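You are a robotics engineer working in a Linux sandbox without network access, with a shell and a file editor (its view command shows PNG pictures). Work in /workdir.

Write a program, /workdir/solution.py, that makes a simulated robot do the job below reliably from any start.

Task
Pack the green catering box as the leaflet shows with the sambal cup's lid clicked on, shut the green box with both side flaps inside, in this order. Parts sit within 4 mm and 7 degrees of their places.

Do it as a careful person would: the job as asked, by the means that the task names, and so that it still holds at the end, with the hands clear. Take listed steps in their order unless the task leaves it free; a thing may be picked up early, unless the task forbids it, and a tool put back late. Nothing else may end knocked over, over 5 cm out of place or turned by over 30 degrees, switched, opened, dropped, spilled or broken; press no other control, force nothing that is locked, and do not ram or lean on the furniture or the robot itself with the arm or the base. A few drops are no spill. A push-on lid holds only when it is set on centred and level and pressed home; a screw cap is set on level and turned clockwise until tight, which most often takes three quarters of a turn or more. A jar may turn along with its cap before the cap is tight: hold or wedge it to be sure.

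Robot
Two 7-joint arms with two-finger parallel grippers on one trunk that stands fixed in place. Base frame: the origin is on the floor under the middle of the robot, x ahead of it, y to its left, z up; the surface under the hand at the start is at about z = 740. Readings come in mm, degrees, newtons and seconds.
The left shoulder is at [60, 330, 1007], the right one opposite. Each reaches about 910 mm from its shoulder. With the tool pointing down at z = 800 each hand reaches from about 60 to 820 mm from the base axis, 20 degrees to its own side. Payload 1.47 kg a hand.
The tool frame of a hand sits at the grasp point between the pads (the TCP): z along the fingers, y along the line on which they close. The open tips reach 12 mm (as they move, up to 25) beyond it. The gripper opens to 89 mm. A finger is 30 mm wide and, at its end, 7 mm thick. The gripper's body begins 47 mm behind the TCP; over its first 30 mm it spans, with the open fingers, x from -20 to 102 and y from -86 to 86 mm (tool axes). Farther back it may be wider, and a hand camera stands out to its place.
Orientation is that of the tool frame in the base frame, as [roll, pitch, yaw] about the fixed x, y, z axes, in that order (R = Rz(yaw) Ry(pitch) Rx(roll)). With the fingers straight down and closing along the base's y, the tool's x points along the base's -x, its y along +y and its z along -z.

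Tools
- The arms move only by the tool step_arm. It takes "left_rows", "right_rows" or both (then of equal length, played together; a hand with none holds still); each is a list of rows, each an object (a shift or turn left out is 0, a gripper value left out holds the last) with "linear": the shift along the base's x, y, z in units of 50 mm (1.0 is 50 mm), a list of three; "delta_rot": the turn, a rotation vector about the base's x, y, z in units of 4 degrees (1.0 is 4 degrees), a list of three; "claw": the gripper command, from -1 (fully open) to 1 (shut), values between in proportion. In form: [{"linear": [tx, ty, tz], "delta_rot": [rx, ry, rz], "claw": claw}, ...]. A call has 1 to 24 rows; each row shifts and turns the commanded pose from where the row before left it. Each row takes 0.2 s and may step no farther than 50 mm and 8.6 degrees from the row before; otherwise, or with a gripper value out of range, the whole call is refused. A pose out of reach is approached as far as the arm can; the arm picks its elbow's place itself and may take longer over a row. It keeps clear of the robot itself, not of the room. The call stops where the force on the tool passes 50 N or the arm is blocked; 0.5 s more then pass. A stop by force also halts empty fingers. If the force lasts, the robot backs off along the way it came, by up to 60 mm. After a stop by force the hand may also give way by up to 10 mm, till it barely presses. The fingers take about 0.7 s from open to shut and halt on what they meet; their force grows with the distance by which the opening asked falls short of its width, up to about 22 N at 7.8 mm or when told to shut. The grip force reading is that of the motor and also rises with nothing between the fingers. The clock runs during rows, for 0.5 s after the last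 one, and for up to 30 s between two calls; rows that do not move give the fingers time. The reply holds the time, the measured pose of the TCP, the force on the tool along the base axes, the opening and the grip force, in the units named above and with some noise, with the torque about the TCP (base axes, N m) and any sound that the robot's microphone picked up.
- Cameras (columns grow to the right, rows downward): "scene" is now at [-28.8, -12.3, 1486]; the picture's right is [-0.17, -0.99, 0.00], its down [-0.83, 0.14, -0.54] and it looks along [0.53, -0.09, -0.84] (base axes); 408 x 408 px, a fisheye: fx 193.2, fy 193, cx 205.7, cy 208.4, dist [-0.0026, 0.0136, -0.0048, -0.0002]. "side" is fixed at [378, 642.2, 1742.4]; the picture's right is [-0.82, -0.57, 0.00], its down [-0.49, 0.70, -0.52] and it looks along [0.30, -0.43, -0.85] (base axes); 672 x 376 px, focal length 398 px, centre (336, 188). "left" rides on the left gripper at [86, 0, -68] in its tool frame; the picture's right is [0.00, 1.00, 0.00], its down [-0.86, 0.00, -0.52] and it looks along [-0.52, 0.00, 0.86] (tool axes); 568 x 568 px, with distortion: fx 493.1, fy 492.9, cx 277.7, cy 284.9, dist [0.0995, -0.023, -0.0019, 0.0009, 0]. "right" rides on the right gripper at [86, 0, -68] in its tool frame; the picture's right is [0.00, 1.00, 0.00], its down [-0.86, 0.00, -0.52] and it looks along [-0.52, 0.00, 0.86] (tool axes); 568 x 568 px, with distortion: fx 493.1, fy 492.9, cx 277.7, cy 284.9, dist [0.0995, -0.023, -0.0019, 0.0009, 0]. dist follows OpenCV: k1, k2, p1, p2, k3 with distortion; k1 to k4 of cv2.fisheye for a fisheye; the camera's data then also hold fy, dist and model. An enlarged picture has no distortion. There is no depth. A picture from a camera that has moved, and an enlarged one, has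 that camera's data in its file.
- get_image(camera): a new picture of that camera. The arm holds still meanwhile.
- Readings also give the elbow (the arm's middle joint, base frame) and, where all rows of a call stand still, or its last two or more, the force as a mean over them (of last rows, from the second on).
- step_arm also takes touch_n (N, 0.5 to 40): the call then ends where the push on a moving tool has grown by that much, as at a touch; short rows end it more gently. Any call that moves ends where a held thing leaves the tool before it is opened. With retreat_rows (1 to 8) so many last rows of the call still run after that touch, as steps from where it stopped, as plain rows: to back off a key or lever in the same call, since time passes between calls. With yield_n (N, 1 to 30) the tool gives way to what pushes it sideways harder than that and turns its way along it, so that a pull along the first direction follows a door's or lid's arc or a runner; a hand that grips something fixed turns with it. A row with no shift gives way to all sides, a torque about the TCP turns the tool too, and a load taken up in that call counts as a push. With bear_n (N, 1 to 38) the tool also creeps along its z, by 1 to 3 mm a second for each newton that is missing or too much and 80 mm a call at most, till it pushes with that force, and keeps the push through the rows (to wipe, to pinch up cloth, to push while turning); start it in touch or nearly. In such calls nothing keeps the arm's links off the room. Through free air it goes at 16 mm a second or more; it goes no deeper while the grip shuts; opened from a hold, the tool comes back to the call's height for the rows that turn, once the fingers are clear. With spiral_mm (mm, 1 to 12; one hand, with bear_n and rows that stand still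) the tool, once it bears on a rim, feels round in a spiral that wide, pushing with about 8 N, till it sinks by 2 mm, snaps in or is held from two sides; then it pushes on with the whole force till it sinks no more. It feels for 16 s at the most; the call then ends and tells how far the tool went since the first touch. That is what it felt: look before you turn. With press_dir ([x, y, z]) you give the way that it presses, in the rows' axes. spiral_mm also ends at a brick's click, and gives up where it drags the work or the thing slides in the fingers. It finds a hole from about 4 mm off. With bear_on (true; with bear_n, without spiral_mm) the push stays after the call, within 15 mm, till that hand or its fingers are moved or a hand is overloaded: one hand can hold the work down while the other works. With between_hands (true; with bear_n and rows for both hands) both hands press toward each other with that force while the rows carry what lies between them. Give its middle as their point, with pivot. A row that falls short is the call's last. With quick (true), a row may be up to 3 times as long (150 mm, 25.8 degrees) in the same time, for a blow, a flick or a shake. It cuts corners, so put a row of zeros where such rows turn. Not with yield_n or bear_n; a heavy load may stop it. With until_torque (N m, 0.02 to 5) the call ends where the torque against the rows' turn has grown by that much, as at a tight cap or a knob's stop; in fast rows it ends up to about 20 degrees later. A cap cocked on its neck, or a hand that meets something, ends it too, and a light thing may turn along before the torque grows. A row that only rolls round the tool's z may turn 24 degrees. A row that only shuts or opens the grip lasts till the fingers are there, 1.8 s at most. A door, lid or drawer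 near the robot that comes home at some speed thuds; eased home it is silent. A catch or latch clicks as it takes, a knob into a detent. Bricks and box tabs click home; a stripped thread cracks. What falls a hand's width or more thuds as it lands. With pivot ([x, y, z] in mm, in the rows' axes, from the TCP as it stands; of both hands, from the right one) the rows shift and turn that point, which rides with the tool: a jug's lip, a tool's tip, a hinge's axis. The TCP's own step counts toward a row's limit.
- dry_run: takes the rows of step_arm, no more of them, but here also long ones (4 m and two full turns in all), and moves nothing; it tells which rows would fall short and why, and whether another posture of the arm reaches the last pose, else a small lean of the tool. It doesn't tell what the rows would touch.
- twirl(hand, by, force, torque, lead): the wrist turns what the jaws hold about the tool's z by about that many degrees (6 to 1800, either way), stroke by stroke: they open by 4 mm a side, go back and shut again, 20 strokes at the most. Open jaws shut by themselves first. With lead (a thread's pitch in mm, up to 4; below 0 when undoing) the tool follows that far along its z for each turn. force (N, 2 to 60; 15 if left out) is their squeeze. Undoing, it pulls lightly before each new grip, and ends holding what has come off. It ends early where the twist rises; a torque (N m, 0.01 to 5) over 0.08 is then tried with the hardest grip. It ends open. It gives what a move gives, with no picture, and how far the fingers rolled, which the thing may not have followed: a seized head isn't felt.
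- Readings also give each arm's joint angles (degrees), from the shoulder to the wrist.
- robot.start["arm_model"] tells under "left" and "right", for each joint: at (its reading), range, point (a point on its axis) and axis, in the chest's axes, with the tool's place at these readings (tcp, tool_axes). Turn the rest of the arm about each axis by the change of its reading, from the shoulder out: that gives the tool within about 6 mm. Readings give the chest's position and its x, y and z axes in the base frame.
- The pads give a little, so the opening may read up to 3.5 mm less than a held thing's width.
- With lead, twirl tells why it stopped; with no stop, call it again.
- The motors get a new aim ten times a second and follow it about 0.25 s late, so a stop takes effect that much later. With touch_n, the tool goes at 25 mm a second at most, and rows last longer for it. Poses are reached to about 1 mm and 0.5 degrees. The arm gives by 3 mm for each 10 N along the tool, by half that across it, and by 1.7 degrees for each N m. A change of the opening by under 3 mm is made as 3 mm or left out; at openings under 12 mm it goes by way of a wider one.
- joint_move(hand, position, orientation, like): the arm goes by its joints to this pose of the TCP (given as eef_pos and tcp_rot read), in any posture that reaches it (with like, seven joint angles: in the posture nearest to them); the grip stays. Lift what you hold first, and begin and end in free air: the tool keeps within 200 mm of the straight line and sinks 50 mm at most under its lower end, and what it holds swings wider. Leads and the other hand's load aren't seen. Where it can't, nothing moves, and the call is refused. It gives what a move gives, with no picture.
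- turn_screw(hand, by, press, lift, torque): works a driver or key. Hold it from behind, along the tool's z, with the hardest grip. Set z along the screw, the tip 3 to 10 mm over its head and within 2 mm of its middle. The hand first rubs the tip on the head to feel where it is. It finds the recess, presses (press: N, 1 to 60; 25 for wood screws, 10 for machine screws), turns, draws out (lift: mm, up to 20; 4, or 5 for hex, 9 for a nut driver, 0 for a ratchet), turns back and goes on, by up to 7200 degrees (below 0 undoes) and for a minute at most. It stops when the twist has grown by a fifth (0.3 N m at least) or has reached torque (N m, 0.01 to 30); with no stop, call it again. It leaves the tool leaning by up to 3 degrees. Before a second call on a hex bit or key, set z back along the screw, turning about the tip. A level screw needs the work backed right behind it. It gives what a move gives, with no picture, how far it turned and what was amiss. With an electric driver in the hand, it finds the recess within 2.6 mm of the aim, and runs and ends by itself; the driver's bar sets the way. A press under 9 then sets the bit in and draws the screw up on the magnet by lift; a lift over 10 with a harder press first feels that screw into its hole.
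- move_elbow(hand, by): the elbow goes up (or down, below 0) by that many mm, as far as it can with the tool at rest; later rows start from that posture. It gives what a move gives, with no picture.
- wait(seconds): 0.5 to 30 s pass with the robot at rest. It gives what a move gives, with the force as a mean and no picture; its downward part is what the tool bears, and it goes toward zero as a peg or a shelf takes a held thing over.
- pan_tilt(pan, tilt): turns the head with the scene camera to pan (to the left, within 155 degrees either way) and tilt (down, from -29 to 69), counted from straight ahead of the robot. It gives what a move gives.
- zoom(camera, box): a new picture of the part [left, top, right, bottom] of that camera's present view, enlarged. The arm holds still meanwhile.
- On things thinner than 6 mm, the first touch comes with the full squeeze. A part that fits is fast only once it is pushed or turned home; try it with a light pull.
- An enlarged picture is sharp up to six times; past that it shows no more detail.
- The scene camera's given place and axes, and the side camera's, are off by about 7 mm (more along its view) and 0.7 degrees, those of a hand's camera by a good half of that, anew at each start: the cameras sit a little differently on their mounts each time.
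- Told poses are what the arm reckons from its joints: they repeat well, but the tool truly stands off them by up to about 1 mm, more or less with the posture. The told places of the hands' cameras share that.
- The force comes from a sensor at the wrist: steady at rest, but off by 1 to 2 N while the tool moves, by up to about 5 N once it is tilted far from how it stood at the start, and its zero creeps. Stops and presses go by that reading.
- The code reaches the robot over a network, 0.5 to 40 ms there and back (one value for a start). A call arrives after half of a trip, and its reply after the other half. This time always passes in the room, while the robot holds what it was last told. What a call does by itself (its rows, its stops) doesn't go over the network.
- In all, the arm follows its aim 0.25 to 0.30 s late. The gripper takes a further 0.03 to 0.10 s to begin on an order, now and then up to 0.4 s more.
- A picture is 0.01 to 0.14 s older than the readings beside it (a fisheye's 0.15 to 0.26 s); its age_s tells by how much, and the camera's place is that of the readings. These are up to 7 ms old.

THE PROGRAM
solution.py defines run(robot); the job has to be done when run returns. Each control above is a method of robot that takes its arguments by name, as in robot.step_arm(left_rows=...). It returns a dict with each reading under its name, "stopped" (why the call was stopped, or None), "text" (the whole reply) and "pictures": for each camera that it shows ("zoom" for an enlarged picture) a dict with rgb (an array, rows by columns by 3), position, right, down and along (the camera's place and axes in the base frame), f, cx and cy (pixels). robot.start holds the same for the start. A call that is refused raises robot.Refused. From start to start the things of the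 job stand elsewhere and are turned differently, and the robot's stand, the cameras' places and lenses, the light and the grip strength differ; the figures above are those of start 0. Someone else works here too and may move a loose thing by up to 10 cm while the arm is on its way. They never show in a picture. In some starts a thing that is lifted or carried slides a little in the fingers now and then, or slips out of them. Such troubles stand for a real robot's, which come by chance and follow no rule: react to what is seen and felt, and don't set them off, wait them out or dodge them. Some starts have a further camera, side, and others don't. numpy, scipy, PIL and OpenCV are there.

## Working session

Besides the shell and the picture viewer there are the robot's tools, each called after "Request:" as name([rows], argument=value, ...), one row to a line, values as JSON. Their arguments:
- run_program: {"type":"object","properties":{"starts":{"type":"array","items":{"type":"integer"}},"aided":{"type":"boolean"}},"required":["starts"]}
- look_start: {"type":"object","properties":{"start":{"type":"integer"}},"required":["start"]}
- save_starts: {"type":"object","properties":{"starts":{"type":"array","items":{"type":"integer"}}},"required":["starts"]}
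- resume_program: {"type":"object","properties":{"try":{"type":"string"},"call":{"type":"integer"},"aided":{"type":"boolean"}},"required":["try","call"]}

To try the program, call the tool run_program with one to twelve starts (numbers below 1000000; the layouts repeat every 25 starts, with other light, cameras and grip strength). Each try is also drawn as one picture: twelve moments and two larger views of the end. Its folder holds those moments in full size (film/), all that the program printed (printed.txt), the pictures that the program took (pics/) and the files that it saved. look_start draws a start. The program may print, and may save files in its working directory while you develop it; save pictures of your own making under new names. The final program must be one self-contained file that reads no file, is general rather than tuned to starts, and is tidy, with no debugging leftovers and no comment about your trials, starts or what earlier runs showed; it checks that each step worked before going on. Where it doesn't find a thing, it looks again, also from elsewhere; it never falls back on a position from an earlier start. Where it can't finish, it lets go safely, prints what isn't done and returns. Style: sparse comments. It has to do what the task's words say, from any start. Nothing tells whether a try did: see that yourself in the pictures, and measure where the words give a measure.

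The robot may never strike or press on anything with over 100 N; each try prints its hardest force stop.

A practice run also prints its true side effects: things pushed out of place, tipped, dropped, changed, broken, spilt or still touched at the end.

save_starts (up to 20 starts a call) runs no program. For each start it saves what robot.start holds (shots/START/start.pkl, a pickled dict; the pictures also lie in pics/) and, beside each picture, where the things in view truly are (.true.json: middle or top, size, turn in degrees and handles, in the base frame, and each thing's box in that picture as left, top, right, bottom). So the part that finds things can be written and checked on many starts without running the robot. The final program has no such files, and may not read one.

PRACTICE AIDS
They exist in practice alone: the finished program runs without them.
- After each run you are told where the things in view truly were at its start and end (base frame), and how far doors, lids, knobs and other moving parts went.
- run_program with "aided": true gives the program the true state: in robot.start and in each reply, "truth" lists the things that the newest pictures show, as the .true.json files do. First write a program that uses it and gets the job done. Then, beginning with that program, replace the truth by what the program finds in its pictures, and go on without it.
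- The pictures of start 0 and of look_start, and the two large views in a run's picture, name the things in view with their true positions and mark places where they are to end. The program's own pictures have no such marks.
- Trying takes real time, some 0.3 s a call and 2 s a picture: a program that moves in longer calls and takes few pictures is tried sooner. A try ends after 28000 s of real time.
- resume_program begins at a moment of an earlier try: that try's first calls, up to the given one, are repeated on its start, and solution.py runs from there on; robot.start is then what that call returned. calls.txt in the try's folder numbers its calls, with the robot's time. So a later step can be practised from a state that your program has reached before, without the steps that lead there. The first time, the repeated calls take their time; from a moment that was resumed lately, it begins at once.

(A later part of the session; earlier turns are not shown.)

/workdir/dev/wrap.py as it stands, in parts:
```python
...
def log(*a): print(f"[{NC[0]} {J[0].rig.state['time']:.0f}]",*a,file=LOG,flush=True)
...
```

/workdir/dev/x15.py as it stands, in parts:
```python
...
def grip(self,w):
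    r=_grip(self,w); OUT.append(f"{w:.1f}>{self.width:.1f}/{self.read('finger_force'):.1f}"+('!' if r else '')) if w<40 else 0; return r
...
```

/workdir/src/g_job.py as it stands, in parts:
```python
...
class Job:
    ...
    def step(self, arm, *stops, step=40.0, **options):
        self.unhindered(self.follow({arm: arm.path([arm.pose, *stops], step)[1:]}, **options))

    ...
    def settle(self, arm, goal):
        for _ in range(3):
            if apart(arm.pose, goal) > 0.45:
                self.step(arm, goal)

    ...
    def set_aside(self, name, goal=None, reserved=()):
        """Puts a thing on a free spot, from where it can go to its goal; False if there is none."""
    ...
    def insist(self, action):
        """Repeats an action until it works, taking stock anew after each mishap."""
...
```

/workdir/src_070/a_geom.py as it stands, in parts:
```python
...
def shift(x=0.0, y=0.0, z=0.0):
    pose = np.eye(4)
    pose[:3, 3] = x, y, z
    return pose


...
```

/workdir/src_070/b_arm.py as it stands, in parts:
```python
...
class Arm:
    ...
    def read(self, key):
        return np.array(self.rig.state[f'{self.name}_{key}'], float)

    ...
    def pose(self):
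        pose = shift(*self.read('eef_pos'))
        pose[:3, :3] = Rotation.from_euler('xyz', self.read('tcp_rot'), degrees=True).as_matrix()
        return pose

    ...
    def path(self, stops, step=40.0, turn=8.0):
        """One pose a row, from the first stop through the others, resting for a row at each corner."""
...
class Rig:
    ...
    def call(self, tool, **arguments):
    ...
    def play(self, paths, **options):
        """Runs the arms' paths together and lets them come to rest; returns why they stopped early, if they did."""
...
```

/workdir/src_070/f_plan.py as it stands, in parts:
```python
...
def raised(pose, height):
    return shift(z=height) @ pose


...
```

Request:
run_program(starts=[163,131,122,109,160,64,60,153], aided=true)

```text
start 163: the program ran to its end; ended at 130 s after 119 calls; force stops 0; side effects: none; picture: runs/074_start163/film.png
truly, at the start (base frame, mm): green catering box middle [449.0, 11.0, 769.0], turned -10.0 degrees; divided liner middle [460.0, 241.0, 753.0], turned -102.0 degrees; paper rice parcel middle [690.0, 282.0, 764.0], turned -103.0 degrees; baby cucumber middle [608.0, -199.0, 756.0], turned 18.0 degrees; fried drumstick middle [666.0, 175.0, 760.0], turned -95.0 degrees; sambal cup middle [463.0, -155.0, 755.0], turned -16.0 degrees; fried tofu middle [638.0, -257.0, 758.0], turned -67.0 degrees; fried tempeh middle [667.0, -313.0, 760.0], turned -58.0 degrees; sambal cup lid middle [833.0, -93.0, 745.0], turned 7.0 degrees; box lid middle [463.0, 96.0, 865.0], turned to -8.1 degrees (shut 97.0, open 0.0); lid side flap middle [342.0, 115.0, 856.0], turned to -0.0 degrees (shut 101.0, open 0.0); lid side flap middle [584.0, 74.0, 856.0], turned to -0.0 degrees (shut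 101.0, open 0.0); shallow steel dish middle [676.0, 219.0, 746.0], turned -103.0 degrees; shallow steel dish middle [638.0, -257.0, 746.0], turned -62.0 degrees
truly, at the end (base frame, mm): green catering box middle [449.0, 11.0, 769.0], turned -10.0 degrees; divided liner middle [460.0, 241.0, 753.0], turned -102.0 degrees; paper rice parcel middle [690.0, 282.0, 764.0], turned -103.0 degrees; baby cucumber middle [608.0, -199.0, 756.0], turned 18.0 degrees; fried drumstick middle [666.0, 175.0, 760.0], turned -95.0 degrees; sambal cup middle [463.0, -155.0, 755.0], turned -16.0 degrees; fried tofu middle [638.0, -255.0, 758.0], turned -66.0 degrees; fried tempeh middle [667.0, -313.0, 760.0], turned -58.0 degrees; sambal cup lid middle [833.0, -93.0, 745.0], turned 7.0 degrees; shallow steel dish middle [638.0, -257.0, 746.0], turned -62.0 degrees; sweet soy bottle middle [921.0, -400.0, 829.0], turned -90.0 degrees; lid side flap middle [584.0, 74.0, 856.0], turned to -0.0 degrees (shut 101.0, open 0.0); box lid middle [463.0, 96.0, 865.0], turned to -8.1 degrees (shut 97.0, open 0.0); lid side flap middle [342.0, 115.0, 856.0], turned to -0.0 degrees (shut 101.0, open 0.0)
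truly, parts that move: box lid turns from 97 (shut) to 0 (open) degrees: -8.1 at the start, -8.1 to -8.1 on the way, -8.1 at the end; lid side flap turns from 101 (shut) to 0 (open) degrees: -0 at the start, -0 to -0 on the way, -0 at the end; lid side flap turns from 101 (shut) to 0 (open) degrees: -0 at the start, -0 to -0 on the way, -0 at the end
t=130 cpu=20

start 131: the program ran to its end; ended at 79 s after 57 calls; force stops 0; side effects: none; picture: runs/074_start131/film.png
truly, at the start (base frame, mm): green catering box middle [519.0, -57.0, 769.0], turned 148.0 degrees; divided liner middle [445.0, 223.0, 753.0], turned 88.0 degrees; paper rice parcel middle [723.0, 285.0, 764.0], turned -113.0 degrees; baby cucumber middle [673.0, -334.0, 756.0], turned -16.0 degrees; fried drumstick middle [681.0, 184.0, 760.0], turned -105.0 degrees; sambal cup middle [523.0, -250.0, 755.0], turned -126.0 degrees; fried tofu middle [666.0, -398.0, 758.0], turned -101.0 degrees; fried tempeh middle [660.0, -461.0, 760.0], turned -92.0 degrees; sambal cup lid middle [710.0, -141.0, 745.0], turned 2.0 degrees; lid side flap middle [578.0, -194.0, 856.0], turned to -0.0 degrees (shut 101.0, open 0.0); box lid middle [473.0, -130.0, 865.0], turned to -8.1 degrees (shut 97.0, open 0.0); lid side flap middle [370.0, -63.0, 856.0], turned to -0.0 degrees (shut 101.0, open 0.0); shallow steel dish middle [666.0, -398.0, 746.0], turned -96.0 degrees; shallow steel dish middle [698.0, 225.0, 746.0], turned -113.0 degrees
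truly, at the end (base frame, mm): green catering box middle [519.0, -57.0, 769.0], turned 148.0 degrees; divided liner middle [445.0, 223.0, 753.0], turned 88.0 degrees; paper rice parcel middle [723.0, 285.0, 764.0], turned -113.0 degrees; baby cucumber middle [673.0, -334.0, 756.0], turned -16.0 degrees; fried drumstick middle [681.0, 184.0, 760.0], turned -105.0 degrees; sambal cup middle [523.0, -250.0, 755.0], turned -126.0 degrees; fried tofu middle [666.0, -398.0, 758.0], turned -99.0 degrees; fried tempeh middle [660.0, -461.0, 760.0], turned -92.0 degrees; sambal cup lid middle [710.0, -141.0, 745.0], turned 2.0 degrees; shallow steel dish middle [666.0, -398.0, 746.0], turned -96.0 degrees; lid side flap middle [578.0, -194.0, 856.0], turned to -0.0 degrees (shut 101.0, open 0.0); sweet soy bottle middle [921.0, -500.0, 829.0], turned -90.0 degrees; box lid middle [473.0, -130.0, 865.0], turned to -8.1 degrees (shut 97.0, open 0.0); lid side flap middle [370.0, -63.0, 856.0], turned to -0.0 degrees (shut 101.0, open 0.0)
truly, parts that move: lid side flap turns from 101 (shut) to 0 (open) degrees: -0 at the start, -0 to -0 on the way, -0 at the end; box lid turns from 97 (shut) to 0 (open) degrees: -8.1 at the start, -8.1 to -8.1 on the way, -8.1 at the end; lid side flap turns from 101 (shut) to 0 (open) degrees: -0 at the start, -0 to -0 on the way, -0 at the end; lid side flap turns from 101 (shut) to 0 (open) degrees: -0 at the start, -0 to -0 on the way, -0 at the end
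t=79 cpu=18

start 122: the program ran to its end; ended at 136 s after 115 calls; force stops 0; side effects: meal tofu broken; picture: runs/074_start122/film.png
truly, at the start (base frame, mm): green catering box middle [551.0, -87.0, 769.0], turned 23.0 degrees; divided liner middle [512.0, 119.0, 753.0], turned -20.0 degrees; paper rice parcel middle [722.0, 272.0, 764.0], turned -85.0 degrees; baby cucumber middle [742.0, -296.0, 756.0], turned 14.0 degrees; fried drumstick middle [732.0, 163.0, 760.0], turned -77.0 degrees; sambal cup middle [434.0, -311.0, 755.0], turned -46.0 degrees; fried tofu middle [769.0, -355.0, 758.0], turned -71.0 degrees; fried tempeh middle [795.0, -412.0, 760.0], turned -62.0 degrees; sambal cup lid middle [599.0, -251.0, 745.0], turned -68.0 degrees; box lid middle [518.0, -7.0, 865.0], turned to -8.1 degrees (shut 97.0, open 0.0); lid side flap middle [405.0, -57.0, 856.0], turned to -0.0 degrees (shut 101.0, open 0.0); lid side flap middle [632.0, 38.0, 856.0], turned to -0.0 degrees (shut 101.0, open 0.0); shallow steel dish middle [728.0, 207.0, 746.0], turned -85.0 degrees
truly, at the end (base frame, mm): green catering box middle [551.0, -87.0, 769.0], turned 23.0 degrees; divided liner middle [512.0, 119.0, 753.0], turned -20.0 degrees; paper rice parcel middle [722.0, 272.0, 764.0], turned -85.0 degrees; baby cucumber middle [742.0, -296.0, 756.0], turned 14.0 degrees; fried drumstick middle [732.0, 163.0, 760.0], turned -77.0 degrees; sambal cup middle [434.0, -311.0, 755.0], turned -46.0 degrees; fried tofu middle [769.0, -356.0, 758.0], turned -69.0 degrees; fried tempeh middle [795.0, -412.0, 760.0], turned -62.0 degrees; sambal cup lid middle [599.0, -251.0, 745.0], turned -68.0 degrees; shallow steel dish middle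 [769.0, -355.0, 746.0], turned -66.0 degrees; sweet soy bottle middle [921.0, -500.0, 829.0], turned -90.0 degrees; lid side flap middle [632.0, 38.0, 856.0], turned to -0.0 degrees (shut 101.0, open 0.0); box lid middle [518.0, -7.0, 865.0], turned to -8.1 degrees (shut 97.0, open 0.0)
truly, parts that move: box lid turns from 97 (shut) to 0 (open) degrees: -8.1 at the start, -8.1 to -8.1 on the way, -8.1 at the end; lid side flap turns from 101 (shut) to 0 (open) degrees: -0 at the start, -0 to -0 on the way, -0 at the end; lid side flap turns from 101 (shut) to 0 (open) degrees: -0 at the start, -0 to -0 on the way, -0 at the end; lid side flap turns from 101 (shut) to 0 (open) degrees: -0 at the start, -0 to -0 on the way, -0 at the end
t=136 cpu=19

start 109: the program ran to its end; ended at 96 s after 73 calls; force stops 0; side effects: none; picture: runs/074_start109/film.png
truly, at the start (base frame, mm): green catering box middle [513.0, -25.0, 769.0], turned 26.0 degrees; divided liner middle [457.0, 224.0, 753.0], turned -152.0 degrees; paper rice parcel middle [727.0, 370.0, 764.0], turned -88.0 degrees; baby cucumber middle [654.0, -207.0, 756.0], turned -13.0 degrees; fried drumstick middle [731.0, 260.0, 760.0], turned -80.0 degrees; sambal cup middle [769.0, -41.0, 755.0], turned 76.0 degrees; fried tofu middle [651.0, -272.0, 758.0], turned -98.0 degrees; fried tempeh middle [648.0, -335.0, 760.0], turned -89.0 degrees; sambal cup lid middle [471.0, -265.0, 745.0], turned 83.0 degrees; box lid middle [475.0, 53.0, 865.0], turned to -8.1 degrees (shut 97.0, open 0.0); lid side flap middle [587.0, 104.0, 856.0], turned to -0.0 degrees (shut 101.0, open 0.0); lid side flap middle [366.0, -2.0, 856.0], turned to -0.0 degrees (shut 101.0, open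 0.0); shallow steel dish middle [651.0, -272.0, 746.0], turned -93.0 degrees; shallow steel dish middle [729.0, 305.0, 746.0], turned -88.0 degrees
truly, at the end (base frame, mm): green catering box middle [513.0, -25.0, 769.0], turned 26.0 degrees; divided liner middle [457.0, 224.0, 753.0], turned -152.0 degrees; paper rice parcel middle [727.0, 370.0, 764.0], turned -88.0 degrees; baby cucumber middle [654.0, -207.0, 756.0], turned -13.0 degrees; fried drumstick middle [731.0, 260.0, 760.0], turned -80.0 degrees; sambal cup middle [769.0, -41.0, 755.0], turned 76.0 degrees; fried tofu middle [650.0, -271.0, 758.0], turned -96.0 degrees; fried tempeh middle [648.0, -335.0, 760.0], turned -89.0 degrees; sambal cup lid middle [471.0, -265.0, 745.0], turned 83.0 degrees; shallow steel dish middle [651.0, -272.0, 746.0], turned -93.0 degrees; box lid middle [475.0, 53.0, 865.0], turned to -8.1 degrees (shut 97.0, open 0.0); sweet soy bottle middle [971.0, -450.0, 829.0], turned -90.0 degrees; lid side flap middle [587.0, 104.0, 856.0], turned to -0.0 degrees (shut 101.0, open 0.0); lid side flap middle [366.0, -2.0, 856.0], turned to -0.0 degrees (shut 101.0, open 0.0)
truly, parts that move: box lid turns from 97 (shut) to 0 (open) degrees: -8.1 at the start, -8.1 to -8.1 on the way, -8.1 at the end; lid side flap turns from 101 (shut) to 0 (open) degrees: -0 at the start, -0 to -0 on the way, -0 at the end; lid side flap turns from 101 (shut) to 0 (open) degrees: -0 at the start, -0 to -0 on the way, -0 at the end; lid side flap turns from 101 (shut) to 0 (open) degrees: -0 at the start, -0 to -0 on the way, -0 at the end
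t=96 cpu=19

start 160: the program ran to its end; ended at 99 s after 79 calls; force stops 0; side effects: none; picture: runs/074_start160/film.png
truly, at the start (base frame, mm): green catering box middle [661.0, -78.0, 769.0], turned 95.0 degrees; divided liner middle [422.0, -104.0, 753.0], turned 33.0 degrees; paper rice parcel middle [618.0, 313.0, 764.0], turned -62.0 degrees; baby cucumber middle [694.0, -317.0, 756.0], turned 9.0 degrees; fried drumstick middle [669.0, 216.0, 760.0], turned -54.0 degrees; sambal cup middle [500.0, -404.0, 755.0], turned -94.0 degrees; fried tofu middle [715.0, -379.0, 758.0], turned -76.0 degrees; fried tempeh middle [735.0, -438.0, 760.0], turned -67.0 degrees; sambal cup lid middle [522.0, -243.0, 745.0], turned -11.0 degrees; lid side flap middle [588.0, -207.0, 856.0], turned to -0.0 degrees (shut 101.0, open 0.0); box lid middle [575.0, -85.0, 865.0], turned to -8.1 degrees (shut 97.0, open 0.0); lid side flap middle [567.0, 37.0, 856.0], turned to -0.0 degrees (shut 101.0, open 0.0)
truly, at the end (base frame, mm): green catering box middle [661.0, -78.0, 769.0], turned 95.0 degrees; divided liner middle [422.0, -104.0, 753.0], turned 33.0 degrees; paper rice parcel middle [618.0, 313.0, 764.0], turned -62.0 degrees; baby cucumber middle [694.0, -317.0, 756.0], turned 9.0 degrees; fried drumstick middle [669.0, 216.0, 760.0], turned -54.0 degrees; sambal cup middle [500.0, -404.0, 755.0], turned -94.0 degrees; fried tofu middle [714.0, -375.0, 758.0], turned -74.0 degrees; fried tempeh middle [735.0, -438.0, 760.0], turned -67.0 degrees; sambal cup lid middle [522.0, -243.0, 745.0], turned -11.0 degrees; shallow steel dish middle [715.0, -379.0, 746.0], turned -71.0 degrees; lid side flap middle [588.0, -207.0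, 856.0], turned to -0.0 degrees (shut 101.0, open 0.0); sweet soy bottle middle [921.0, -500.0, 829.0], turned -90.0 degrees; box lid middle [575.0, -85.0, 865.0], turned to -8.1 degrees (shut 97.0, open 0.0); lid side flap middle [567.0, 37.0, 856.0], turned to -0.0 degrees (shut 101.0, open 0.0)
truly, parts that move: lid side flap turns from 101 (shut) to 0 (open) degrees: -0 at the start, -0 to -0 on the way, -0 at the end; box lid turns from 97 (shut) to 0 (open) degrees: -8.1 at the start, -8.1 to -8.1 on the way, -8.1 at the end; lid side flap turns from 101 (shut) to 0 (open) degrees: -0 at the start, -0 to -0 on the way, -0 at the end
t=99 cpu=18

start 64: the program ran to its end; ended at 98 s after 69 calls; force stops 0; side effects: none; picture: runs/074_start64/film.png
truly, at the start (base frame, mm): green catering box middle [585.0, -90.0, 769.0], turned 122.0 degrees; divided liner middle [439.0, 261.0, 753.0], turned -87.0 degrees; paper rice parcel middle [707.0, 258.0, 764.0], turned -92.0 degrees; baby cucumber middle [870.0, -221.0, 756.0], turned -42.0 degrees; fried drumstick middle [703.0, 148.0, 760.0], turned -84.0 degrees; sambal cup middle [606.0, -360.0, 755.0], turned 69.0 degrees; fried tofu middle [835.0, -276.0, 758.0], turned -127.0 degrees; fried tempeh middle [802.0, -330.0, 760.0], turned -118.0 degrees; sambal cup lid middle [431.0, -312.0, 745.0], turned 150.0 degrees; lid side flap middle [449.0, -30.0, 856.0], turned to -0.0 degrees (shut 101.0, open 0.0); box lid middle [512.0, -136.0, 865.0], turned to -8.1 degrees (shut 97.0, open 0.0); lid side flap middle [578.0, -239.0, 856.0], turned to -0.0 degrees (shut 101.0, open 0.0); shallow steel dish middle [705.0, 193.0, 746.0], turned -92.0 degrees
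truly, at the end (base frame, mm): green catering box middle [585.0, -90.0, 769.0], turned 122.0 degrees; divided liner middle [439.0, 261.0, 753.0], turned -87.0 degrees; paper rice parcel middle [707.0, 258.0, 764.0], turned -92.0 degrees; baby cucumber middle [870.0, -221.0, 756.0], turned -42.0 degrees; fried drumstick middle [703.0, 148.0, 760.0], turned -84.0 degrees; sambal cup middle [606.0, -360.0, 755.0], turned 69.0 degrees; fried tofu middle [836.0, -278.0, 758.0], turned -125.0 degrees; fried tempeh middle [802.0, -330.0, 760.0], turned -118.0 degrees; sambal cup lid middle [431.0, -312.0, 745.0], turned 150.0 degrees; shallow steel dish middle [835.0, -276.0, 746.0], turned -122.0 degrees; lid side flap middle [578.0, -239.0, 856.0], turned to -0.0 degrees (shut 101.0, open 0.0); box lid middle [512.0, -136.0, 865.0], turned to -8.1 degrees (shut 97.0, open 0.0)
truly, parts that move: lid side flap turns from 101 (shut) to 0 (open) degrees: -0 at the start, -0 to -0 on the way, -0 at the end; box lid turns from 97 (shut) to 0 (open) degrees: -8.1 at the start, -8.1 to -8.1 on the way, -8.1 at the end; lid side flap turns from 101 (shut) to 0 (open) degrees: -0 at the start, -0 to -0 on the way, -0 at the end; lid side flap turns from 101 (shut) to 0 (open) degrees: -0 at the start, -0 to -0 on the way, -0 at the end
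t=98 cpu=18

start 60: the program ran to its end; ended at 104 s after 83 calls; force stops 0; side effects: meal tofu broken; picture: runs/074_start60/film.png
truly, at the start (base frame, mm): green catering box middle [661.0, -78.0, 769.0], turned 95.0 degrees; divided liner middle [422.0, -104.0, 753.0], turned 33.0 degrees; paper rice parcel middle [618.0, 313.0, 764.0], turned -62.0 degrees; baby cucumber middle [694.0, -317.0, 756.0], turned 9.0 degrees; fried drumstick middle [669.0, 216.0, 760.0], turned -54.0 degrees; sambal cup middle [500.0, -404.0, 755.0], turned -94.0 degrees; fried tofu middle [715.0, -379.0, 758.0], turned -76.0 degrees; fried tempeh middle [735.0, -438.0, 760.0], turned -67.0 degrees; sambal cup lid middle [522.0, -243.0, 745.0], turned -11.0 degrees; lid side flap middle [567.0, 37.0, 856.0], turned to -0.0 degrees (shut 101.0, open 0.0); box lid middle [575.0, -85.0, 865.0], turned to -8.1 degrees (shut 97.0, open 0.0); shallow steel dish middle [648.0, 256.0, 746.0], turned -62.0 degrees; lid side flap middle [588.0, -207.0, 856.0], turned to -0.0 degrees (shut 101.0, open 0.0)
truly, at the end (base frame, mm): green catering box middle [661.0, -78.0, 769.0], turned 95.0 degrees; divided liner middle [422.0, -104.0, 753.0], turned 33.0 degrees; paper rice parcel middle [618.0, 313.0, 764.0], turned -62.0 degrees; baby cucumber middle [694.0, -317.0, 756.0], turned 9.0 degrees; fried drumstick middle [669.0, 216.0, 760.0], turned -54.0 degrees; sambal cup middle [500.0, -404.0, 755.0], turned -94.0 degrees; fried tofu middle [714.0, -376.0, 758.0], turned -75.0 degrees; fried tempeh middle [735.0, -438.0, 760.0], turned -67.0 degrees; sambal cup lid middle [522.0, -243.0, 745.0], turned -11.0 degrees; shallow steel dish middle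 [715.0, -379.0, 746.0], turned -71.0 degrees; lid side flap middle [588.0, -207.0, 856.0], turned to -0.0 degrees (shut 101.0, open 0.0); sweet soy bottle middle [921.0, -500.0, 829.0], turned -90.0 degrees; box lid middle [575.0, -85.0, 865.0], turned to -8.1 degrees (shut 97.0, open 0.0); lid side flap middle [567.0, 37.0, 856.0], turned to -0.0 degrees (shut 101.0, open 0.0)
truly, parts that move: lid side flap turns from 101 (shut) to 0 (open) degrees: -0 at the start, -0 to -0 on the way, -0 at the end; box lid turns from 97 (shut) to 0 (open) degrees: -8.1 at the start, -8.1 to -8.1 on the way, -8.1 at the end; lid side flap turns from 101 (shut) to 0 (open) degrees: -0 at the start, -0 to -0 on the way, -0 at the end; lid side flap turns from 101 (shut) to 0 (open) degrees: -0 at the start, -0 to -0 on the way, -0 at the end
t=104 cpu=18

start 153: the program ran to its end; ended at 112 s after 92 calls; force stops 0; side effects: none; picture: runs/074_start153/film.png
truly, at the start (base frame, mm): green catering box middle [506.0, 7.0, 769.0], turned 111.0 degrees; divided liner middle [439.0, 311.0, 753.0], turned 115.0 degrees; paper rice parcel middle [726.0, 358.0, 764.0], turned -106.0 degrees; baby cucumber middle [679.0, -245.0, 756.0], turned 12.0 degrees; fried drumstick middle [696.0, 252.0, 760.0], turned -98.0 degrees; sambal cup middle [438.0, -222.0, 755.0], turned -96.0 degrees; fried tofu middle [703.0, -306.0, 758.0], turned -73.0 degrees; fried tempeh middle [727.0, -364.0, 760.0], turned -64.0 degrees; sambal cup lid middle [505.0, -175.0, 745.0], turned -8.0 degrees; lid side flap middle [472.0, -137.0, 856.0], turned to -0.0 degrees (shut 101.0, open 0.0); lid side flap middle [384.0, 92.0, 856.0], turned to -0.0 degrees (shut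 101.0, open 0.0); box lid middle [426.0, -24.0, 865.0], turned to -8.1 degrees (shut 97.0, open 0.0); shallow steel dish middle [708.0, 296.0, 746.0], turned -106.0 degrees; shallow steel dish middle [703.0, -306.0, 746.0], turned -68.0 degrees
truly, at the end (base frame, mm): green catering box middle [506.0, 7.0, 769.0], turned 111.0 degrees; divided liner middle [439.0, 311.0, 753.0], turned 115.0 degrees; paper rice parcel middle [726.0, 358.0, 764.0], turned -106.0 degrees; baby cucumber middle [679.0, -245.0, 756.0], turned 12.0 degrees; fried drumstick middle [696.0, 252.0, 760.0], turned -98.0 degrees; sambal cup middle [438.0, -222.0, 755.0], turned -96.0 degrees; fried tofu middle [704.0, -307.0, 758.0], turned -72.0 degrees; fried tempeh middle [727.0, -364.0, 760.0], turned -64.0 degrees; sambal cup lid middle [505.0, -175.0, 745.0], turned -8.0 degrees; shallow steel dish middle [703.0, -306.0, 746.0], turned -68.0 degrees; sweet soy bottle middle [921.0, -400.0, 829.0], turned -90.0 degrees; lid side flap middle [472.0, -137.0, 856.0], turned to -0.0 degrees (shut 101.0, open 0.0); lid side flap middle [384.0, 92.0, 856.0], turned to -0.0 degrees (shut 101.0, open 0.0); box lid middle [426.0, -24.0, 865.0], turned to -8.1 degrees (shut 97.0, open 0.0)
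truly, parts that move: lid side flap turns from 101 (shut) to 0 (open) degrees: -0 at the start, -0 to -0 on the way, -0 at the end; lid side flap turns from 101 (shut) to 0 (open) degrees: -0 at the start, -0 to -0 on the way, -0 at the end; box lid turns from 97 (shut) to 0 (open) degrees: -8.1 at the start, -8.1 to -8.1 on the way, -8.1 at the end
t=112 cpu=19
```

```bash
cd /workdir && cp solution_070.py solution.py; for d in runs/074_*; do echo "== $d $(grep -c CYC $d/log.txt)"; grep "CYC" $d/log.txt | tail -2 | cut -d' ' -f4-; done
```

```text
== runs/074_start109 4
True 25.8>25.7/0.9 23.7>24.0/0.0! 25.0>24.8/0.1 22.8>22.4/1.0 rose 19.0
True 25.8>25.7/0.1 23.7>25.7/0.1 23.0>22.8/1.5 rose 20.0
== runs/074_start122 9
True 25.8>25.6/0.4 23.6>23.2/0.9! 25.0>25.2/0.0 23.2>22.8/0.4 rose 18.0
True 25.8>25.6/0.0 23.6>23.2/0.8 25.0>25.2/0.0 23.2>23.2/0.0! 24.2>23.9/0.1 21.9>21.6/0.8 rose 21.0
== runs/074_start131 2
True 25.8>25.9/0.5 23.9>24.1/0.1! 25.0>25.2/0.0 23.2>22.7/1.3 rose 20.0
True 25.8>25.6/0.0 23.6>22.7/1.0 rose 21.0
== runs/074_start153 7
True 25.8>26.4/0.1 24.4>24.4/0.1! 25.0>25.2/0.6 22.8>22.8/1.9 rose 20.0
True 25.8>25.6/0.1 23.6>23.6/2.1 rose 20.0
== runs/074_start160 4
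True 25.8>26.4/0.1 24.4>24.4/0.1! 25.0>25.2/0.1 23.2>22.8/1.5 rose 21.0
True 25.8>25.6/0.0 23.6>23.1/0.5 25.0>24.8/0.0 22.8>22.4/0.8 24.2>24.4/0.1 22.4>22.0/1.7 rose 20.0
== runs/074_start163 12
True 25.8>25.6/0.1 23.6>23.2/1.0 rose 
True 25.8>26.5/0.2 24.5>26.5/0.2 23.8>23.6/1.5 rose 
== runs/074_start60 3
True 25.8>25.7/0.9 23.7>24.0/0.0! 25.0>25.1/0.1 23.1>22.4/0.4 24.2>24.3/0.1 22.3>21.6/0.5 23.4>23.5/0.2 21.5>21.3/1.3 rose 20.0
True 25.8>25.9/0.0 23.9>22.7/0.0 25.0>24.8/0.0 22.8>22.4/0.6 24.2>24.3/0.0 22.3>21.6/0.9 rose 20.0
== runs/074_start64 3
True 25.8>25.6/1.0 23.6>23.2/0.1! 25.0>25.2/0.1 23.2>22.8/1.1 rose 19.0
True 25.8>25.6/0.1 23.6>22.8/0.9 25.0>24.8/0.1 22.8>22.4/1.5 rose 21.0
```

```bash
cd /workdir && for s in 60 122; do echo == $s; grep "CYC" runs/074_start$s/log.txt | cut -d' ' -f1,4-;  grep " w2[0-9]\.\| w1[0-9]\." runs/074_start$s/trace.txt | tail -34 | sed 's/\[[^]]*\] \[[^]]*\]//' | awk '{print $1,$3,$5,$7,$8,$9,$10,$11,$12}' | tr '\n' ';'; echo; done; grep -h "TEXT" runs/074_start60/log.txt | head
```

```text
== 60
[35 True 25.8>25.9/0.7 23.9>23.5/1.5 rose 
[60 True 25.8>25.7/0.9 23.7>24.0/0.0! 25.0>25.1/0.1 23.1>22.4/0.4 24.2>24.3/0.1 22.3>21.6/0.5 23.4>23.5/0.2 21.5>21.3/1.3 rose 20.0
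[81 True 25.8>25.9/0.0 23.9>22.7/0.0 25.0>24.8/0.0 22.8>22.4/0.6 24.2>24.3/0.0 22.3>21.6/0.9 rose 20.0
32 step_ 0.9s w25.9 g0.7 F[ 0. -0.3 0.3];34 step_ 0.9s w23.5 g1.5 F[-0.1 -0.4 0.7] ;39 step_ 0.9s w25.7 g0.9 F[-0.1 0. 0.5] ;41 step_ 1.7s w24.0 g0.0 F[-0.4 -0.1 0.4] ;43 step_ 1.1s w25.1 g0.1 F[-0.2 -0.1 0.3] ;45 step_ 1.3s w22.4 g0.4 F[-0.3 0. 0.5] ;48 step_ 1.0s w24.3 g0.1 F[-0.2 0. 0.3] ;50 step_ 1.2s w21.6 g0.5 F[-0.3 0. 0.3] ;53 step_ 1.1s w23.5 g0.2 F[-0.2 0. 0.4] ;55 step_ 0.8s w21.3 g1.3 F[-0.5 -0.1 0.5] ;57 step_ 1.1s w21.3 g1.1 F[ 0.1 -0.3 -0.2];58 step_ 1.6s w21.3 g0.9 F[-0.2 0.3 -0.1] ;60 step_ 1.7s w21.3 g1.3 F[ 0. -0.1 -0.1];64 step_ 0.9s w25.9 g0.0 F[0.2 0. 0.3] ;66 step_ 1.3s w22.7 g0.0 F[ 0.2 -0.2 0.2];69 step_ 1.2s w24.8 g0.0 F[ 0.2 -0.1 0.2];71 step_ 1.2s w22.4 g0.6 F[0.2 0. 0.2] ;74 step_ 0.9s w24.3 g0.0 F[ 0.1 -0.1 0.2];76 step_ 1.3s w21.6 g0.9 F[ 0. -0.1 0.3];78 step_ 1.1s w21.6 g0.6 F[ 0. -0.2 -0.2];79 step_ 1.5s w21.6 g1.4 F[-0.3 -0.3 -0.1] ;81 step_ 1.8s w21.6 g1.0 F[-0.2 -0.2 -0.5] ;
== 122
[36 True 25.8>26.0/0.3 24.0>23.7/1.7 rose 
[43 True 25.8>25.6/0.2 23.6>23.2/1.5 rose 
[50 True 25.8>26.0/0.1 24.0>23.7/0.9 rose 
[57 True 25.8>25.6/0.1 23.6>23.2/1.5 rose 
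[64 True 25.8>25.6/1.4 23.6>23.2/1.7 rose 
[71 True 25.8>26.0/0.2 24.0>23.7/1.6 rose 
[78 True 25.8>25.6/0.1 23.6>23.2/2.1 rose 
[93 True 25.8>25.6/0.4 23.6>23.2/0.9! 25.0>25.2/0.0 23.2>22.8/0.4 rose 18.0
[113 True 25.8>25.6/0.0 23.6>23.2/0.8 25.0>25.2/0.0 23.2>23.2/0.0! 24.2>23.9/0.1 21.9>21.6/0.8 rose 21.0
33 step_ 1.0s w26.0 g0.3 F[0. 0.1 0.1] ;35 step_ 1.0s w23.7 g1.7 F[-0.3 0. 0.6] ;40 step_ 0.9s w25.6 g0.2 F[-0.2 0.2 0.2] ;42 step_ 0.7s w23.2 g1.5 F[-0.2 0. 0.5] ;47 step_ 1.0s w26.0 g0.1 F[-0.2 0.2 0. ];49 step_ 1.3s w23.7 g0.9 F[-0.2 -0.2 0.4] ;54 step_ 1.0s w25.6 g0.1 F[-0.1 0.4 0. ];56 step_ 1.3s w23.2 g1.5 F[0.1 0.1 0.4] ;61 step_ 1.0s w25.6 g1.4 F[0.1 0. 0.2] ;63 step_ 1.0s w23.2 g1.7 F[-0.2 0. 0.3] ;68 step_ 0.9s w26.0 g0.2 F[-0.2 0.2 0.1] ;70 step_ 0.7s w23.7 g1.6 F[-0.3 0.1 0.2] ;75 step_ 1.0s w25.6 g0.1 F[0. 0.2 0.2] ;77 step_ 1.3s w23.2 g2.1 F[-0.2 0. 0.6] ;82 step_ 1.2s w25.6 g0.4 F[-0.1 0.3 0.1] ;84 step_ 1.3s w23.2 g0.9 F[-0.1 0.3 0.8] ;86 step_ 1.1s w25.2 g0.0 F[-0.2 0.3 0.2] ;88 step_ 1.3s w22.8 g0.4 F[-0.3 0.3 0.4] ;90 step_ 1.2s w22.8 g0.8 F[ 0.2 0. -0.3];91 step_ 1.5s w22.8 g1.1 F[-0.2 0.1 -0.2] ;93 step_ 1.8s w22.8 g0.5 F[-0.2 -0.1 -0.2] ;97 step_ 1.0s w25.6 g0.0 F[ 0. -0.1 0.2];99 step_ 1.3s w23.2 g0.8 F[-0.3 0.4 0.4] ;102 step_ 1.0s w25.2 g0.0 F[0.2 0.1 0.2] ;104 step_ 1.6s w23.2 g0.0 F[-0.2 0.1 -0.1] ;106 step_ 0.9s w23.9 g0.1 F[-0.1 0. 0.1] ;108 step_ 1.3s w21.6 g0.8 F[-0.1 0.1 0.3] ;110 step_ 1.1s w21.6 g0.5 F[-0.1 0.1 0. ];111 step_ 1.6s w21.6 g1.5 F[ 0. 0. -0.1];113 step_ 1.8s w21.6 g0.9 F[-0.2 0.3 -0.2] ;
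```

```bash
cd /workdir && grep -n "tofu" src/c_things.py src/f_plan.py; sed -n 180,197p src/c_things.py; sed -n 176,200p src/f_plan.py; cat > dev/x16.py <<'E'
# ---- dev only: sliding the fingers down over the tofu
WALL[0]=600
Arm.grip=_grip
def st(arm,r): return f"{arm.width:.1f}/{arm.read('finger_force'):.1f}"+('!' if r else '')
def close_on(job,arm,name,g):
    home=arm.pose; c00=np.array(TR['tofu']['centre'],float); fails=0
    for i in range(8):
        job.rig.call('get_image',camera=arm.name); c0=np.array(TR['tofu']['centre'],float)
        at=shift(*(c0-c00)*(1,1,0))@home@shift(0,0.8*(-1)**i,0); job.step(arm,at); out=[st(arm,arm.grip(25.8))]; low=arm.pose
        arm.grip(30); job.step(arm,raised(low,24)); job.settle(arm,raised(low,24)); out.append(st(arm,arm.grip((23.0,22.2)[i//2%2]))); idle=arm.force
        if i<2:
            for z in (19,16,13,10,0):
                r=job.rig.play({arm:arm.path([arm.pose,raised(low,z)],5)},touch_n=9); out.append(f"z{arm.pose[2,3]-low[2,3]:.0f}:{(arm.force-idle)[2]:.1f}N,"+st(arm,r))
        else:
            r=job.rig.play({arm:arm.path([arm.pose,low],5)},touch_n=9); out.append(f"z{arm.pose[2,3]-low[2,3]:.0f}:{(arm.force-idle)[2]:.1f}N,"+st(arm,r))
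        job.rig.call('wait',seconds=0.5); out.append(st(arm,0))
        up=raised(at,20); r=job.rig.play({arm:arm.path([arm.pose,up],20)}); r=r or job.rig.play({arm:arm.path([arm.pose,up@shift(0,12,0),up],28)})
        job.rig.call('get_image',camera=arm.name); t=TR['tofu']; rose=t['centre'][2]-c0[2]; out.append('up '+st(arm,r))
        if rose<10: arm.grip(44); fails+=1
        job.rig.play({arm:arm.path([arm.pose,raised(at,0.7)],10)},touch_n=3)
        log('CYC',*out,'rose',rose,'tilt',t['tilt']); arm.grip(44)
        if fails==3 or t['tilt']>20: break
    job.step(arm,raised(home,90))
    raise KeyError
def _run(robot):
    job=Job(robot); job.insist(job.survey)
    Job.close_on=close_on
    try: job.insist(lambda: job.set_aside('tofu'))
    except (KeyError,Trouble) as e: log('END',repr(e))
    TR.clear()
E
./dev.sh dev/x16.py
```

```text
src/c_things.py:19:        'cap': (45, 45, 10), 'tofu': (27, 56, 29), 'tempeh': (21, 57, 32), 'cucumber': (55, 26, 25)}
src/c_things.py:21:         'cup': ('liner', (0.4, -24.5, 3)), 'cap': ('cup', (0, 0, 23)), 'tofu': ('liner', (42.4, -25, 3)),
src/c_things.py:23:ORDER = ('liner', 'drumstick', 'rice', 'cup', 'cap', 'tofu', 'tempeh', 'cucumber')
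src/c_things.py:26:FOODS = ('rice', 'drumstick', 'tofu', 'tempeh', 'cucumber')
src/c_things.py:28:LYING = {'rice': [ry(82), ry(-82)], 'drumstick': [rx(75), rx(-75)], 'cup': [ry(85), ry(180)], 'tofu': [ry(90)], 'tempeh': [ry(90)]}
src/c_things.py:29:STEADY = {'rice': 25, 'drumstick': 40, 'cup': 12, 'cap': 30, 'tofu': 18, 'tempeh': 10, 'cucumber': 30}
src/c_things.py:173:        'tofu': Grip(23.5, 44, 25.8, 28, shift(0, 0, 10)),
src/c_things.py:192:        height = {'rice': 17, 'cup': 15, 'cap': 1.5, 'tofu': 14.5, 'tempeh': 19, 'cucumber': 11.5}[name]
@functools.cache
def grasps(name):
    """Ways to hold a thing, as the tool's poses in the thing's frame, and how much each is disliked."""
    if name == 'box':
        ways = [((s * 101.5, -10, 35), h, 0, 11 * s * np.sign(h)) for s in (1, -1) for h in (-90, 90)]
        ways += [((x, -66.5, 35), h, 0, 7 if h == 0 else -7) for x in (0, -45, 45) for h in (0, 180)]
    elif name == 'liner':
        ways = [((x, y, 8), h, 0, 0) for x, y in ((0, 8.2), (-55, -23.6), (62, 58.8), (-60, 58.8)) for h in (0, 180)]
        ways += [((x, y, 8), h, 0, 0) for x, y in ((-23.7, 31), (26.3, -22), (59, -22)) for h in (90, -90)]
    elif name == 'drumstick':
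        ways = [((-20, 0, 14.3), h, 5, 19 if h == 0 else -19) for h in (0, 180)]
    else:
        height = {'rice': 17, 'cup': 15, 'cap': 1.5, 'tofu': 14.5, 'tempeh': 19, 'cucumber': 11.5}[name]
        headings = range(0, 360, 30) if name in ROUND else (0, 180) if name == 'cucumber' else (90, -90)
        ways = [((0, 0, height), h, 0, 0) for h in headings]
    poses = [pinch(point, h, lean, GRIP[name].width, depth, roll) for point, h, depth, roll in ways for lean in LEANS]
    return np.array(poses), np.array([abs(lean) + 12 * (lean < 0) + 0.1 * norm(w[0][:2]) for w in ways for lean in LEANS])

    return None


def odd_grasps(name, pose):
    """Ways to grip a thing across any of its sides, however it lies: (dislike, the tool's pose, grip)."""
    points, usual = np.vstack(FORMS[name]), grasps(name)[0][0, :3, 1]
    centre = apply(pose, (-20, 0, 14.3)) if name == 'drumstick' else middle(name, pose)
    height = centre[2] - apply(pose, points)[:, 2].min()
    sides = [(rz if name in ROUND else rx)(angle)[:3, 1] for angle in range(0, 180, 15)]
    if name not in (*ROUND, 'drumstick'):
        sides = np.eye(3)
    for side, sign in itertools.product(sides, (1, -1)):
        across, wider = sign * pose[:3, :3] @ side, np.ptp(points @ side) - np.ptp(points @ usual)
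        grip = Grip(*np.minimum(np.array(GRIP[name][:4]) + wider, OPEN), np.eye(4))
        roll = np.degrees(np.arcsin(np.clip(across[2], -1, 1)))
        if grip.width < 78 and abs(roll) < 40:
            for (lean, aside), depth in itertools.product(ODD_STANCES, {min(height - 2, d) for d in (2, 4, 7, 14)}):
                tool = pinch(centre, bearing(across) - 90, lean, grip.width, depth, roll) @ shift(aside)
                yield abs(lean) / 3 + abs(aside) / 2 + abs(roll) + 2 * (min(height - 2, 10) - min(depth, 10)), tool, grip


@functools.cache
def attitudes():
    ways = np.array(list(itertools.product(range(-58, 65, 2), range(-35, 36, 5))))
    return np.array([rx(roll) @ downward(0, lean) for lean, roll in ways]), np.abs(ways) @ (0.3, 1)
```

Request:
run_program(starts=[122,160,64,60], aided=true)

```text
start 122: the program ran to its end; ended at 165 s after 139 calls; force stops 0; side effects: none; picture: runs/075_start122/film.png
truly, at the start (base frame, mm): green catering box middle [551.0, -87.0, 769.0], turned 23.0 degrees; divided liner middle [512.0, 119.0, 753.0], turned -20.0 degrees; paper rice parcel middle [722.0, 272.0, 764.0], turned -85.0 degrees; baby cucumber middle [742.0, -296.0, 756.0], turned 14.0 degrees; fried drumstick middle [732.0, 163.0, 760.0], turned -77.0 degrees; sambal cup middle [434.0, -311.0, 755.0], turned -46.0 degrees; fried tofu middle [769.0, -355.0, 758.0], turned -71.0 degrees; fried tempeh middle [795.0, -412.0, 760.0], turned -62.0 degrees; sambal cup lid middle [599.0, -251.0, 745.0], turned -68.0 degrees; box lid middle [518.0, -7.0, 865.0], turned to -8.1 degrees (shut 97.0, open 0.0); lid side flap middle [405.0, -57.0, 856.0], turned to -0.0 degrees (shut 101.0, open 0.0); lid side flap middle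 [632.0, 38.0, 856.0], turned to -0.0 degrees (shut 101.0, open 0.0); shallow steel dish middle [728.0, 207.0, 746.0], turned -85.0 degrees
truly, at the end (base frame, mm): green catering box middle [551.0, -87.0, 769.0], turned 23.0 degrees; divided liner middle [512.0, 119.0, 753.0], turned -20.0 degrees; paper rice parcel middle [722.0, 272.0, 764.0], turned -85.0 degrees; baby cucumber middle [742.0, -296.0, 756.0], turned 14.0 degrees; fried drumstick middle [732.0, 163.0, 760.0], turned -77.0 degrees; sambal cup middle [434.0, -311.0, 755.0], turned -46.0 degrees; fried tofu middle [767.0, -353.0, 758.0], turned -68.0 degrees; fried tempeh middle [795.0, -412.0, 760.0], turned -62.0 degrees; sambal cup lid middle [599.0, -251.0, 745.0], turned -68.0 degrees; shallow steel dish middle [769.0, -355.0, 746.0], turned -66.0 degrees; sweet soy bottle middle [921.0, -500.0, 829.0], turned -90.0 degrees; lid side flap middle [632.0, 38.0, 856.0], turned to -0.0 degrees (shut 101.0, open 0.0); box lid middle [518.0, -7.0, 865.0], turned to -8.1 degrees (shut 97.0, open 0.0)
truly, parts that move: box lid turns from 97 (shut) to 0 (open) degrees: -8.1 at the start, -8.1 to -8.1 on the way, -8.1 at the end; lid side flap turns from 101 (shut) to 0 (open) degrees: -0 at the start, -0 to -0 on the way, -0 at the end; lid side flap turns from 101 (shut) to 0 (open) degrees: -0 at the start, -0 to -0 on the way, -0 at the end; lid side flap turns from 101 (shut) to 0 (open) degrees: -0 at the start, -0 to -0 on the way, -0 at the end
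t=165 cpu=15

start 160: the program ran to its end; ended at 183 s after 156 calls; force stops 0; side effects: none; picture: runs/075_start160/film.png
truly, at the start (base frame, mm): green catering box middle [661.0, -78.0, 769.0], turned 95.0 degrees; divided liner middle [422.0, -104.0, 753.0], turned 33.0 degrees; paper rice parcel middle [618.0, 313.0, 764.0], turned -62.0 degrees; baby cucumber middle [694.0, -317.0, 756.0], turned 9.0 degrees; fried drumstick middle [669.0, 216.0, 760.0], turned -54.0 degrees; sambal cup middle [500.0, -404.0, 755.0], turned -94.0 degrees; fried tofu middle [715.0, -379.0, 758.0], turned -76.0 degrees; fried tempeh middle [735.0, -438.0, 760.0], turned -67.0 degrees; sambal cup lid middle [522.0, -243.0, 745.0], turned -11.0 degrees; lid side flap middle [588.0, -207.0, 856.0], turned to -0.0 degrees (shut 101.0, open 0.0); box lid middle [575.0, -85.0, 865.0], turned to -8.1 degrees (shut 97.0, open 0.0); lid side flap middle [567.0, 37.0, 856.0], turned to -0.0 degrees (shut 101.0, open 0.0)
truly, at the end (base frame, mm): green catering box middle [661.0, -78.0, 769.0], turned 95.0 degrees; divided liner middle [422.0, -104.0, 753.0], turned 33.0 degrees; paper rice parcel middle [618.0, 313.0, 764.0], turned -62.0 degrees; baby cucumber middle [694.0, -317.0, 756.0], turned 9.0 degrees; fried drumstick middle [669.0, 216.0, 760.0], turned -54.0 degrees; sambal cup middle [500.0, -404.0, 755.0], turned -94.0 degrees; fried tofu middle [712.0, -389.0, 758.0], turned -73.0 degrees; fried tempeh middle [735.0, -438.0, 760.0], turned -67.0 degrees; sambal cup lid middle [522.0, -243.0, 745.0], turned -11.0 degrees; shallow steel dish middle [715.0, -379.0, 746.0], turned -71.0 degrees; lid side flap middle [588.0, -207.0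, 856.0], turned to -0.0 degrees (shut 101.0, open 0.0); sweet soy bottle middle [921.0, -500.0, 829.0], turned -90.0 degrees; box lid middle [575.0, -85.0, 865.0], turned to -8.1 degrees (shut 97.0, open 0.0); lid side flap middle [567.0, 37.0, 856.0], turned to -0.0 degrees (shut 101.0, open 0.0)
truly, parts that move: lid side flap turns from 101 (shut) to 0 (open) degrees: -0 at the start, -0 to -0 on the way, -0 at the end; box lid turns from 97 (shut) to 0 (open) degrees: -8.1 at the start, -8.1 to -8.1 on the way, -8.1 at the end; lid side flap turns from 101 (shut) to 0 (open) degrees: -0 at the start, -0 to -0 on the way, -0 at the end
t=183 cpu=14

start 64: the program ran to its end; ended at 187 s after 155 calls; force stops 0; side effects: none; picture: runs/075_start64/film.png
truly, at the start (base frame, mm): green catering box middle [585.0, -90.0, 769.0], turned 122.0 degrees; divided liner middle [439.0, 261.0, 753.0], turned -87.0 degrees; paper rice parcel middle [707.0, 258.0, 764.0], turned -92.0 degrees; baby cucumber middle [870.0, -221.0, 756.0], turned -42.0 degrees; fried drumstick middle [703.0, 148.0, 760.0], turned -84.0 degrees; sambal cup middle [606.0, -360.0, 755.0], turned 69.0 degrees; fried tofu middle [835.0, -276.0, 758.0], turned -127.0 degrees; fried tempeh middle [802.0, -330.0, 760.0], turned -118.0 degrees; sambal cup lid middle [431.0, -312.0, 745.0], turned 150.0 degrees; lid side flap middle [449.0, -30.0, 856.0], turned to -0.0 degrees (shut 101.0, open 0.0); box lid middle [512.0, -136.0, 865.0], turned to -8.1 degrees (shut 97.0, open 0.0); lid side flap middle [578.0, -239.0, 856.0], turned to -0.0 degrees (shut 101.0, open 0.0); shallow steel dish middle [705.0, 193.0, 746.0], turned -92.0 degrees
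truly, at the end (base frame, mm): green catering box middle [585.0, -90.0, 769.0], turned 122.0 degrees; divided liner middle [439.0, 261.0, 753.0], turned -87.0 degrees; paper rice parcel middle [707.0, 258.0, 764.0], turned -92.0 degrees; baby cucumber middle [870.0, -221.0, 756.0], turned -42.0 degrees; fried drumstick middle [703.0, 148.0, 760.0], turned -84.0 degrees; sambal cup middle [606.0, -360.0, 755.0], turned 69.0 degrees; fried tofu middle [835.0, -277.0, 758.0], turned -125.0 degrees; fried tempeh middle [802.0, -330.0, 760.0], turned -118.0 degrees; sambal cup lid middle [431.0, -312.0, 745.0], turned 150.0 degrees; shallow steel dish middle [835.0, -276.0, 746.0], turned -122.0 degrees; lid side flap middle [578.0, -239.0, 856.0], turned to -0.0 degrees (shut 101.0, open 0.0); box lid middle [512.0, -136.0, 865.0], turned to -8.1 degrees (shut 97.0, open 0.0)
truly, parts that move: lid side flap turns from 101 (shut) to 0 (open) degrees: -0 at the start, -0 to -0 on the way, -0 at the end; box lid turns from 97 (shut) to 0 (open) degrees: -8.1 at the start, -8.1 to -8.1 on the way, -8.1 at the end; lid side flap turns from 101 (shut) to 0 (open) degrees: -0 at the start, -0 to -0 on the way, -0 at the end; lid side flap turns from 101 (shut) to 0 (open) degrees: -0 at the start, -0 to -0 on the way, -0 at the end
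t=187 cpu=14

start 60: the program ran to its end; ended at 166 s after 146 calls; force stops 0; side effects: none; picture: runs/075_start60/film.png
truly, at the start (base frame, mm): green catering box middle [661.0, -78.0, 769.0], turned 95.0 degrees; divided liner middle [422.0, -104.0, 753.0], turned 33.0 degrees; paper rice parcel middle [618.0, 313.0, 764.0], turned -62.0 degrees; baby cucumber middle [694.0, -317.0, 756.0], turned 9.0 degrees; fried drumstick middle [669.0, 216.0, 760.0], turned -54.0 degrees; sambal cup middle [500.0, -404.0, 755.0], turned -94.0 degrees; fried tofu middle [715.0, -379.0, 758.0], turned -76.0 degrees; fried tempeh middle [735.0, -438.0, 760.0], turned -67.0 degrees; sambal cup lid middle [522.0, -243.0, 745.0], turned -11.0 degrees; lid side flap middle [567.0, 37.0, 856.0], turned to -0.0 degrees (shut 101.0, open 0.0); box lid middle [575.0, -85.0, 865.0], turned to -8.1 degrees (shut 97.0, open 0.0); shallow steel dish middle [648.0, 256.0, 746.0], turned -62.0 degrees; lid side flap middle [588.0, -207.0, 856.0], turned to -0.0 degrees (shut 101.0, open 0.0)
truly, at the end (base frame, mm): green catering box middle [661.0, -78.0, 769.0], turned 95.0 degrees; divided liner middle [422.0, -104.0, 753.0], turned 33.0 degrees; paper rice parcel middle [618.0, 313.0, 764.0], turned -62.0 degrees; baby cucumber middle [694.0, -317.0, 756.0], turned 9.0 degrees; fried drumstick middle [669.0, 216.0, 760.0], turned -54.0 degrees; sambal cup middle [500.0, -404.0, 755.0], turned -94.0 degrees; fried tofu middle [714.0, -380.0, 758.0], turned -74.0 degrees; fried tempeh middle [735.0, -438.0, 760.0], turned -67.0 degrees; sambal cup lid middle [522.0, -243.0, 745.0], turned -11.0 degrees; shallow steel dish middle [715.0, -379.0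, 746.0], turned -71.0 degrees; lid side flap middle [588.0, -207.0, 856.0], turned to -0.0 degrees (shut 101.0, open 0.0); sweet soy bottle middle [921.0, -500.0, 829.0], turned -90.0 degrees; box lid middle [575.0, -85.0, 865.0], turned to -8.1 degrees (shut 97.0, open 0.0); lid side flap middle [567.0, 37.0, 856.0], turned to -0.0 degrees (shut 101.0, open 0.0)
truly, parts that move: lid side flap turns from 101 (shut) to 0 (open) degrees: -0 at the start, -0 to -0 on the way, -0 at the end; box lid turns from 97 (shut) to 0 (open) degrees: -8.1 at the start, -8.1 to -8.1 on the way, -8.1 at the end; lid side flap turns from 101 (shut) to 0 (open) degrees: -0 at the start, -0 to -0 on the way, -0 at the end; lid side flap turns from 101 (shut) to 0 (open) degrees: -0 at the start, -0 to -0 on the way, -0 at the end
t=166 cpu=14
```

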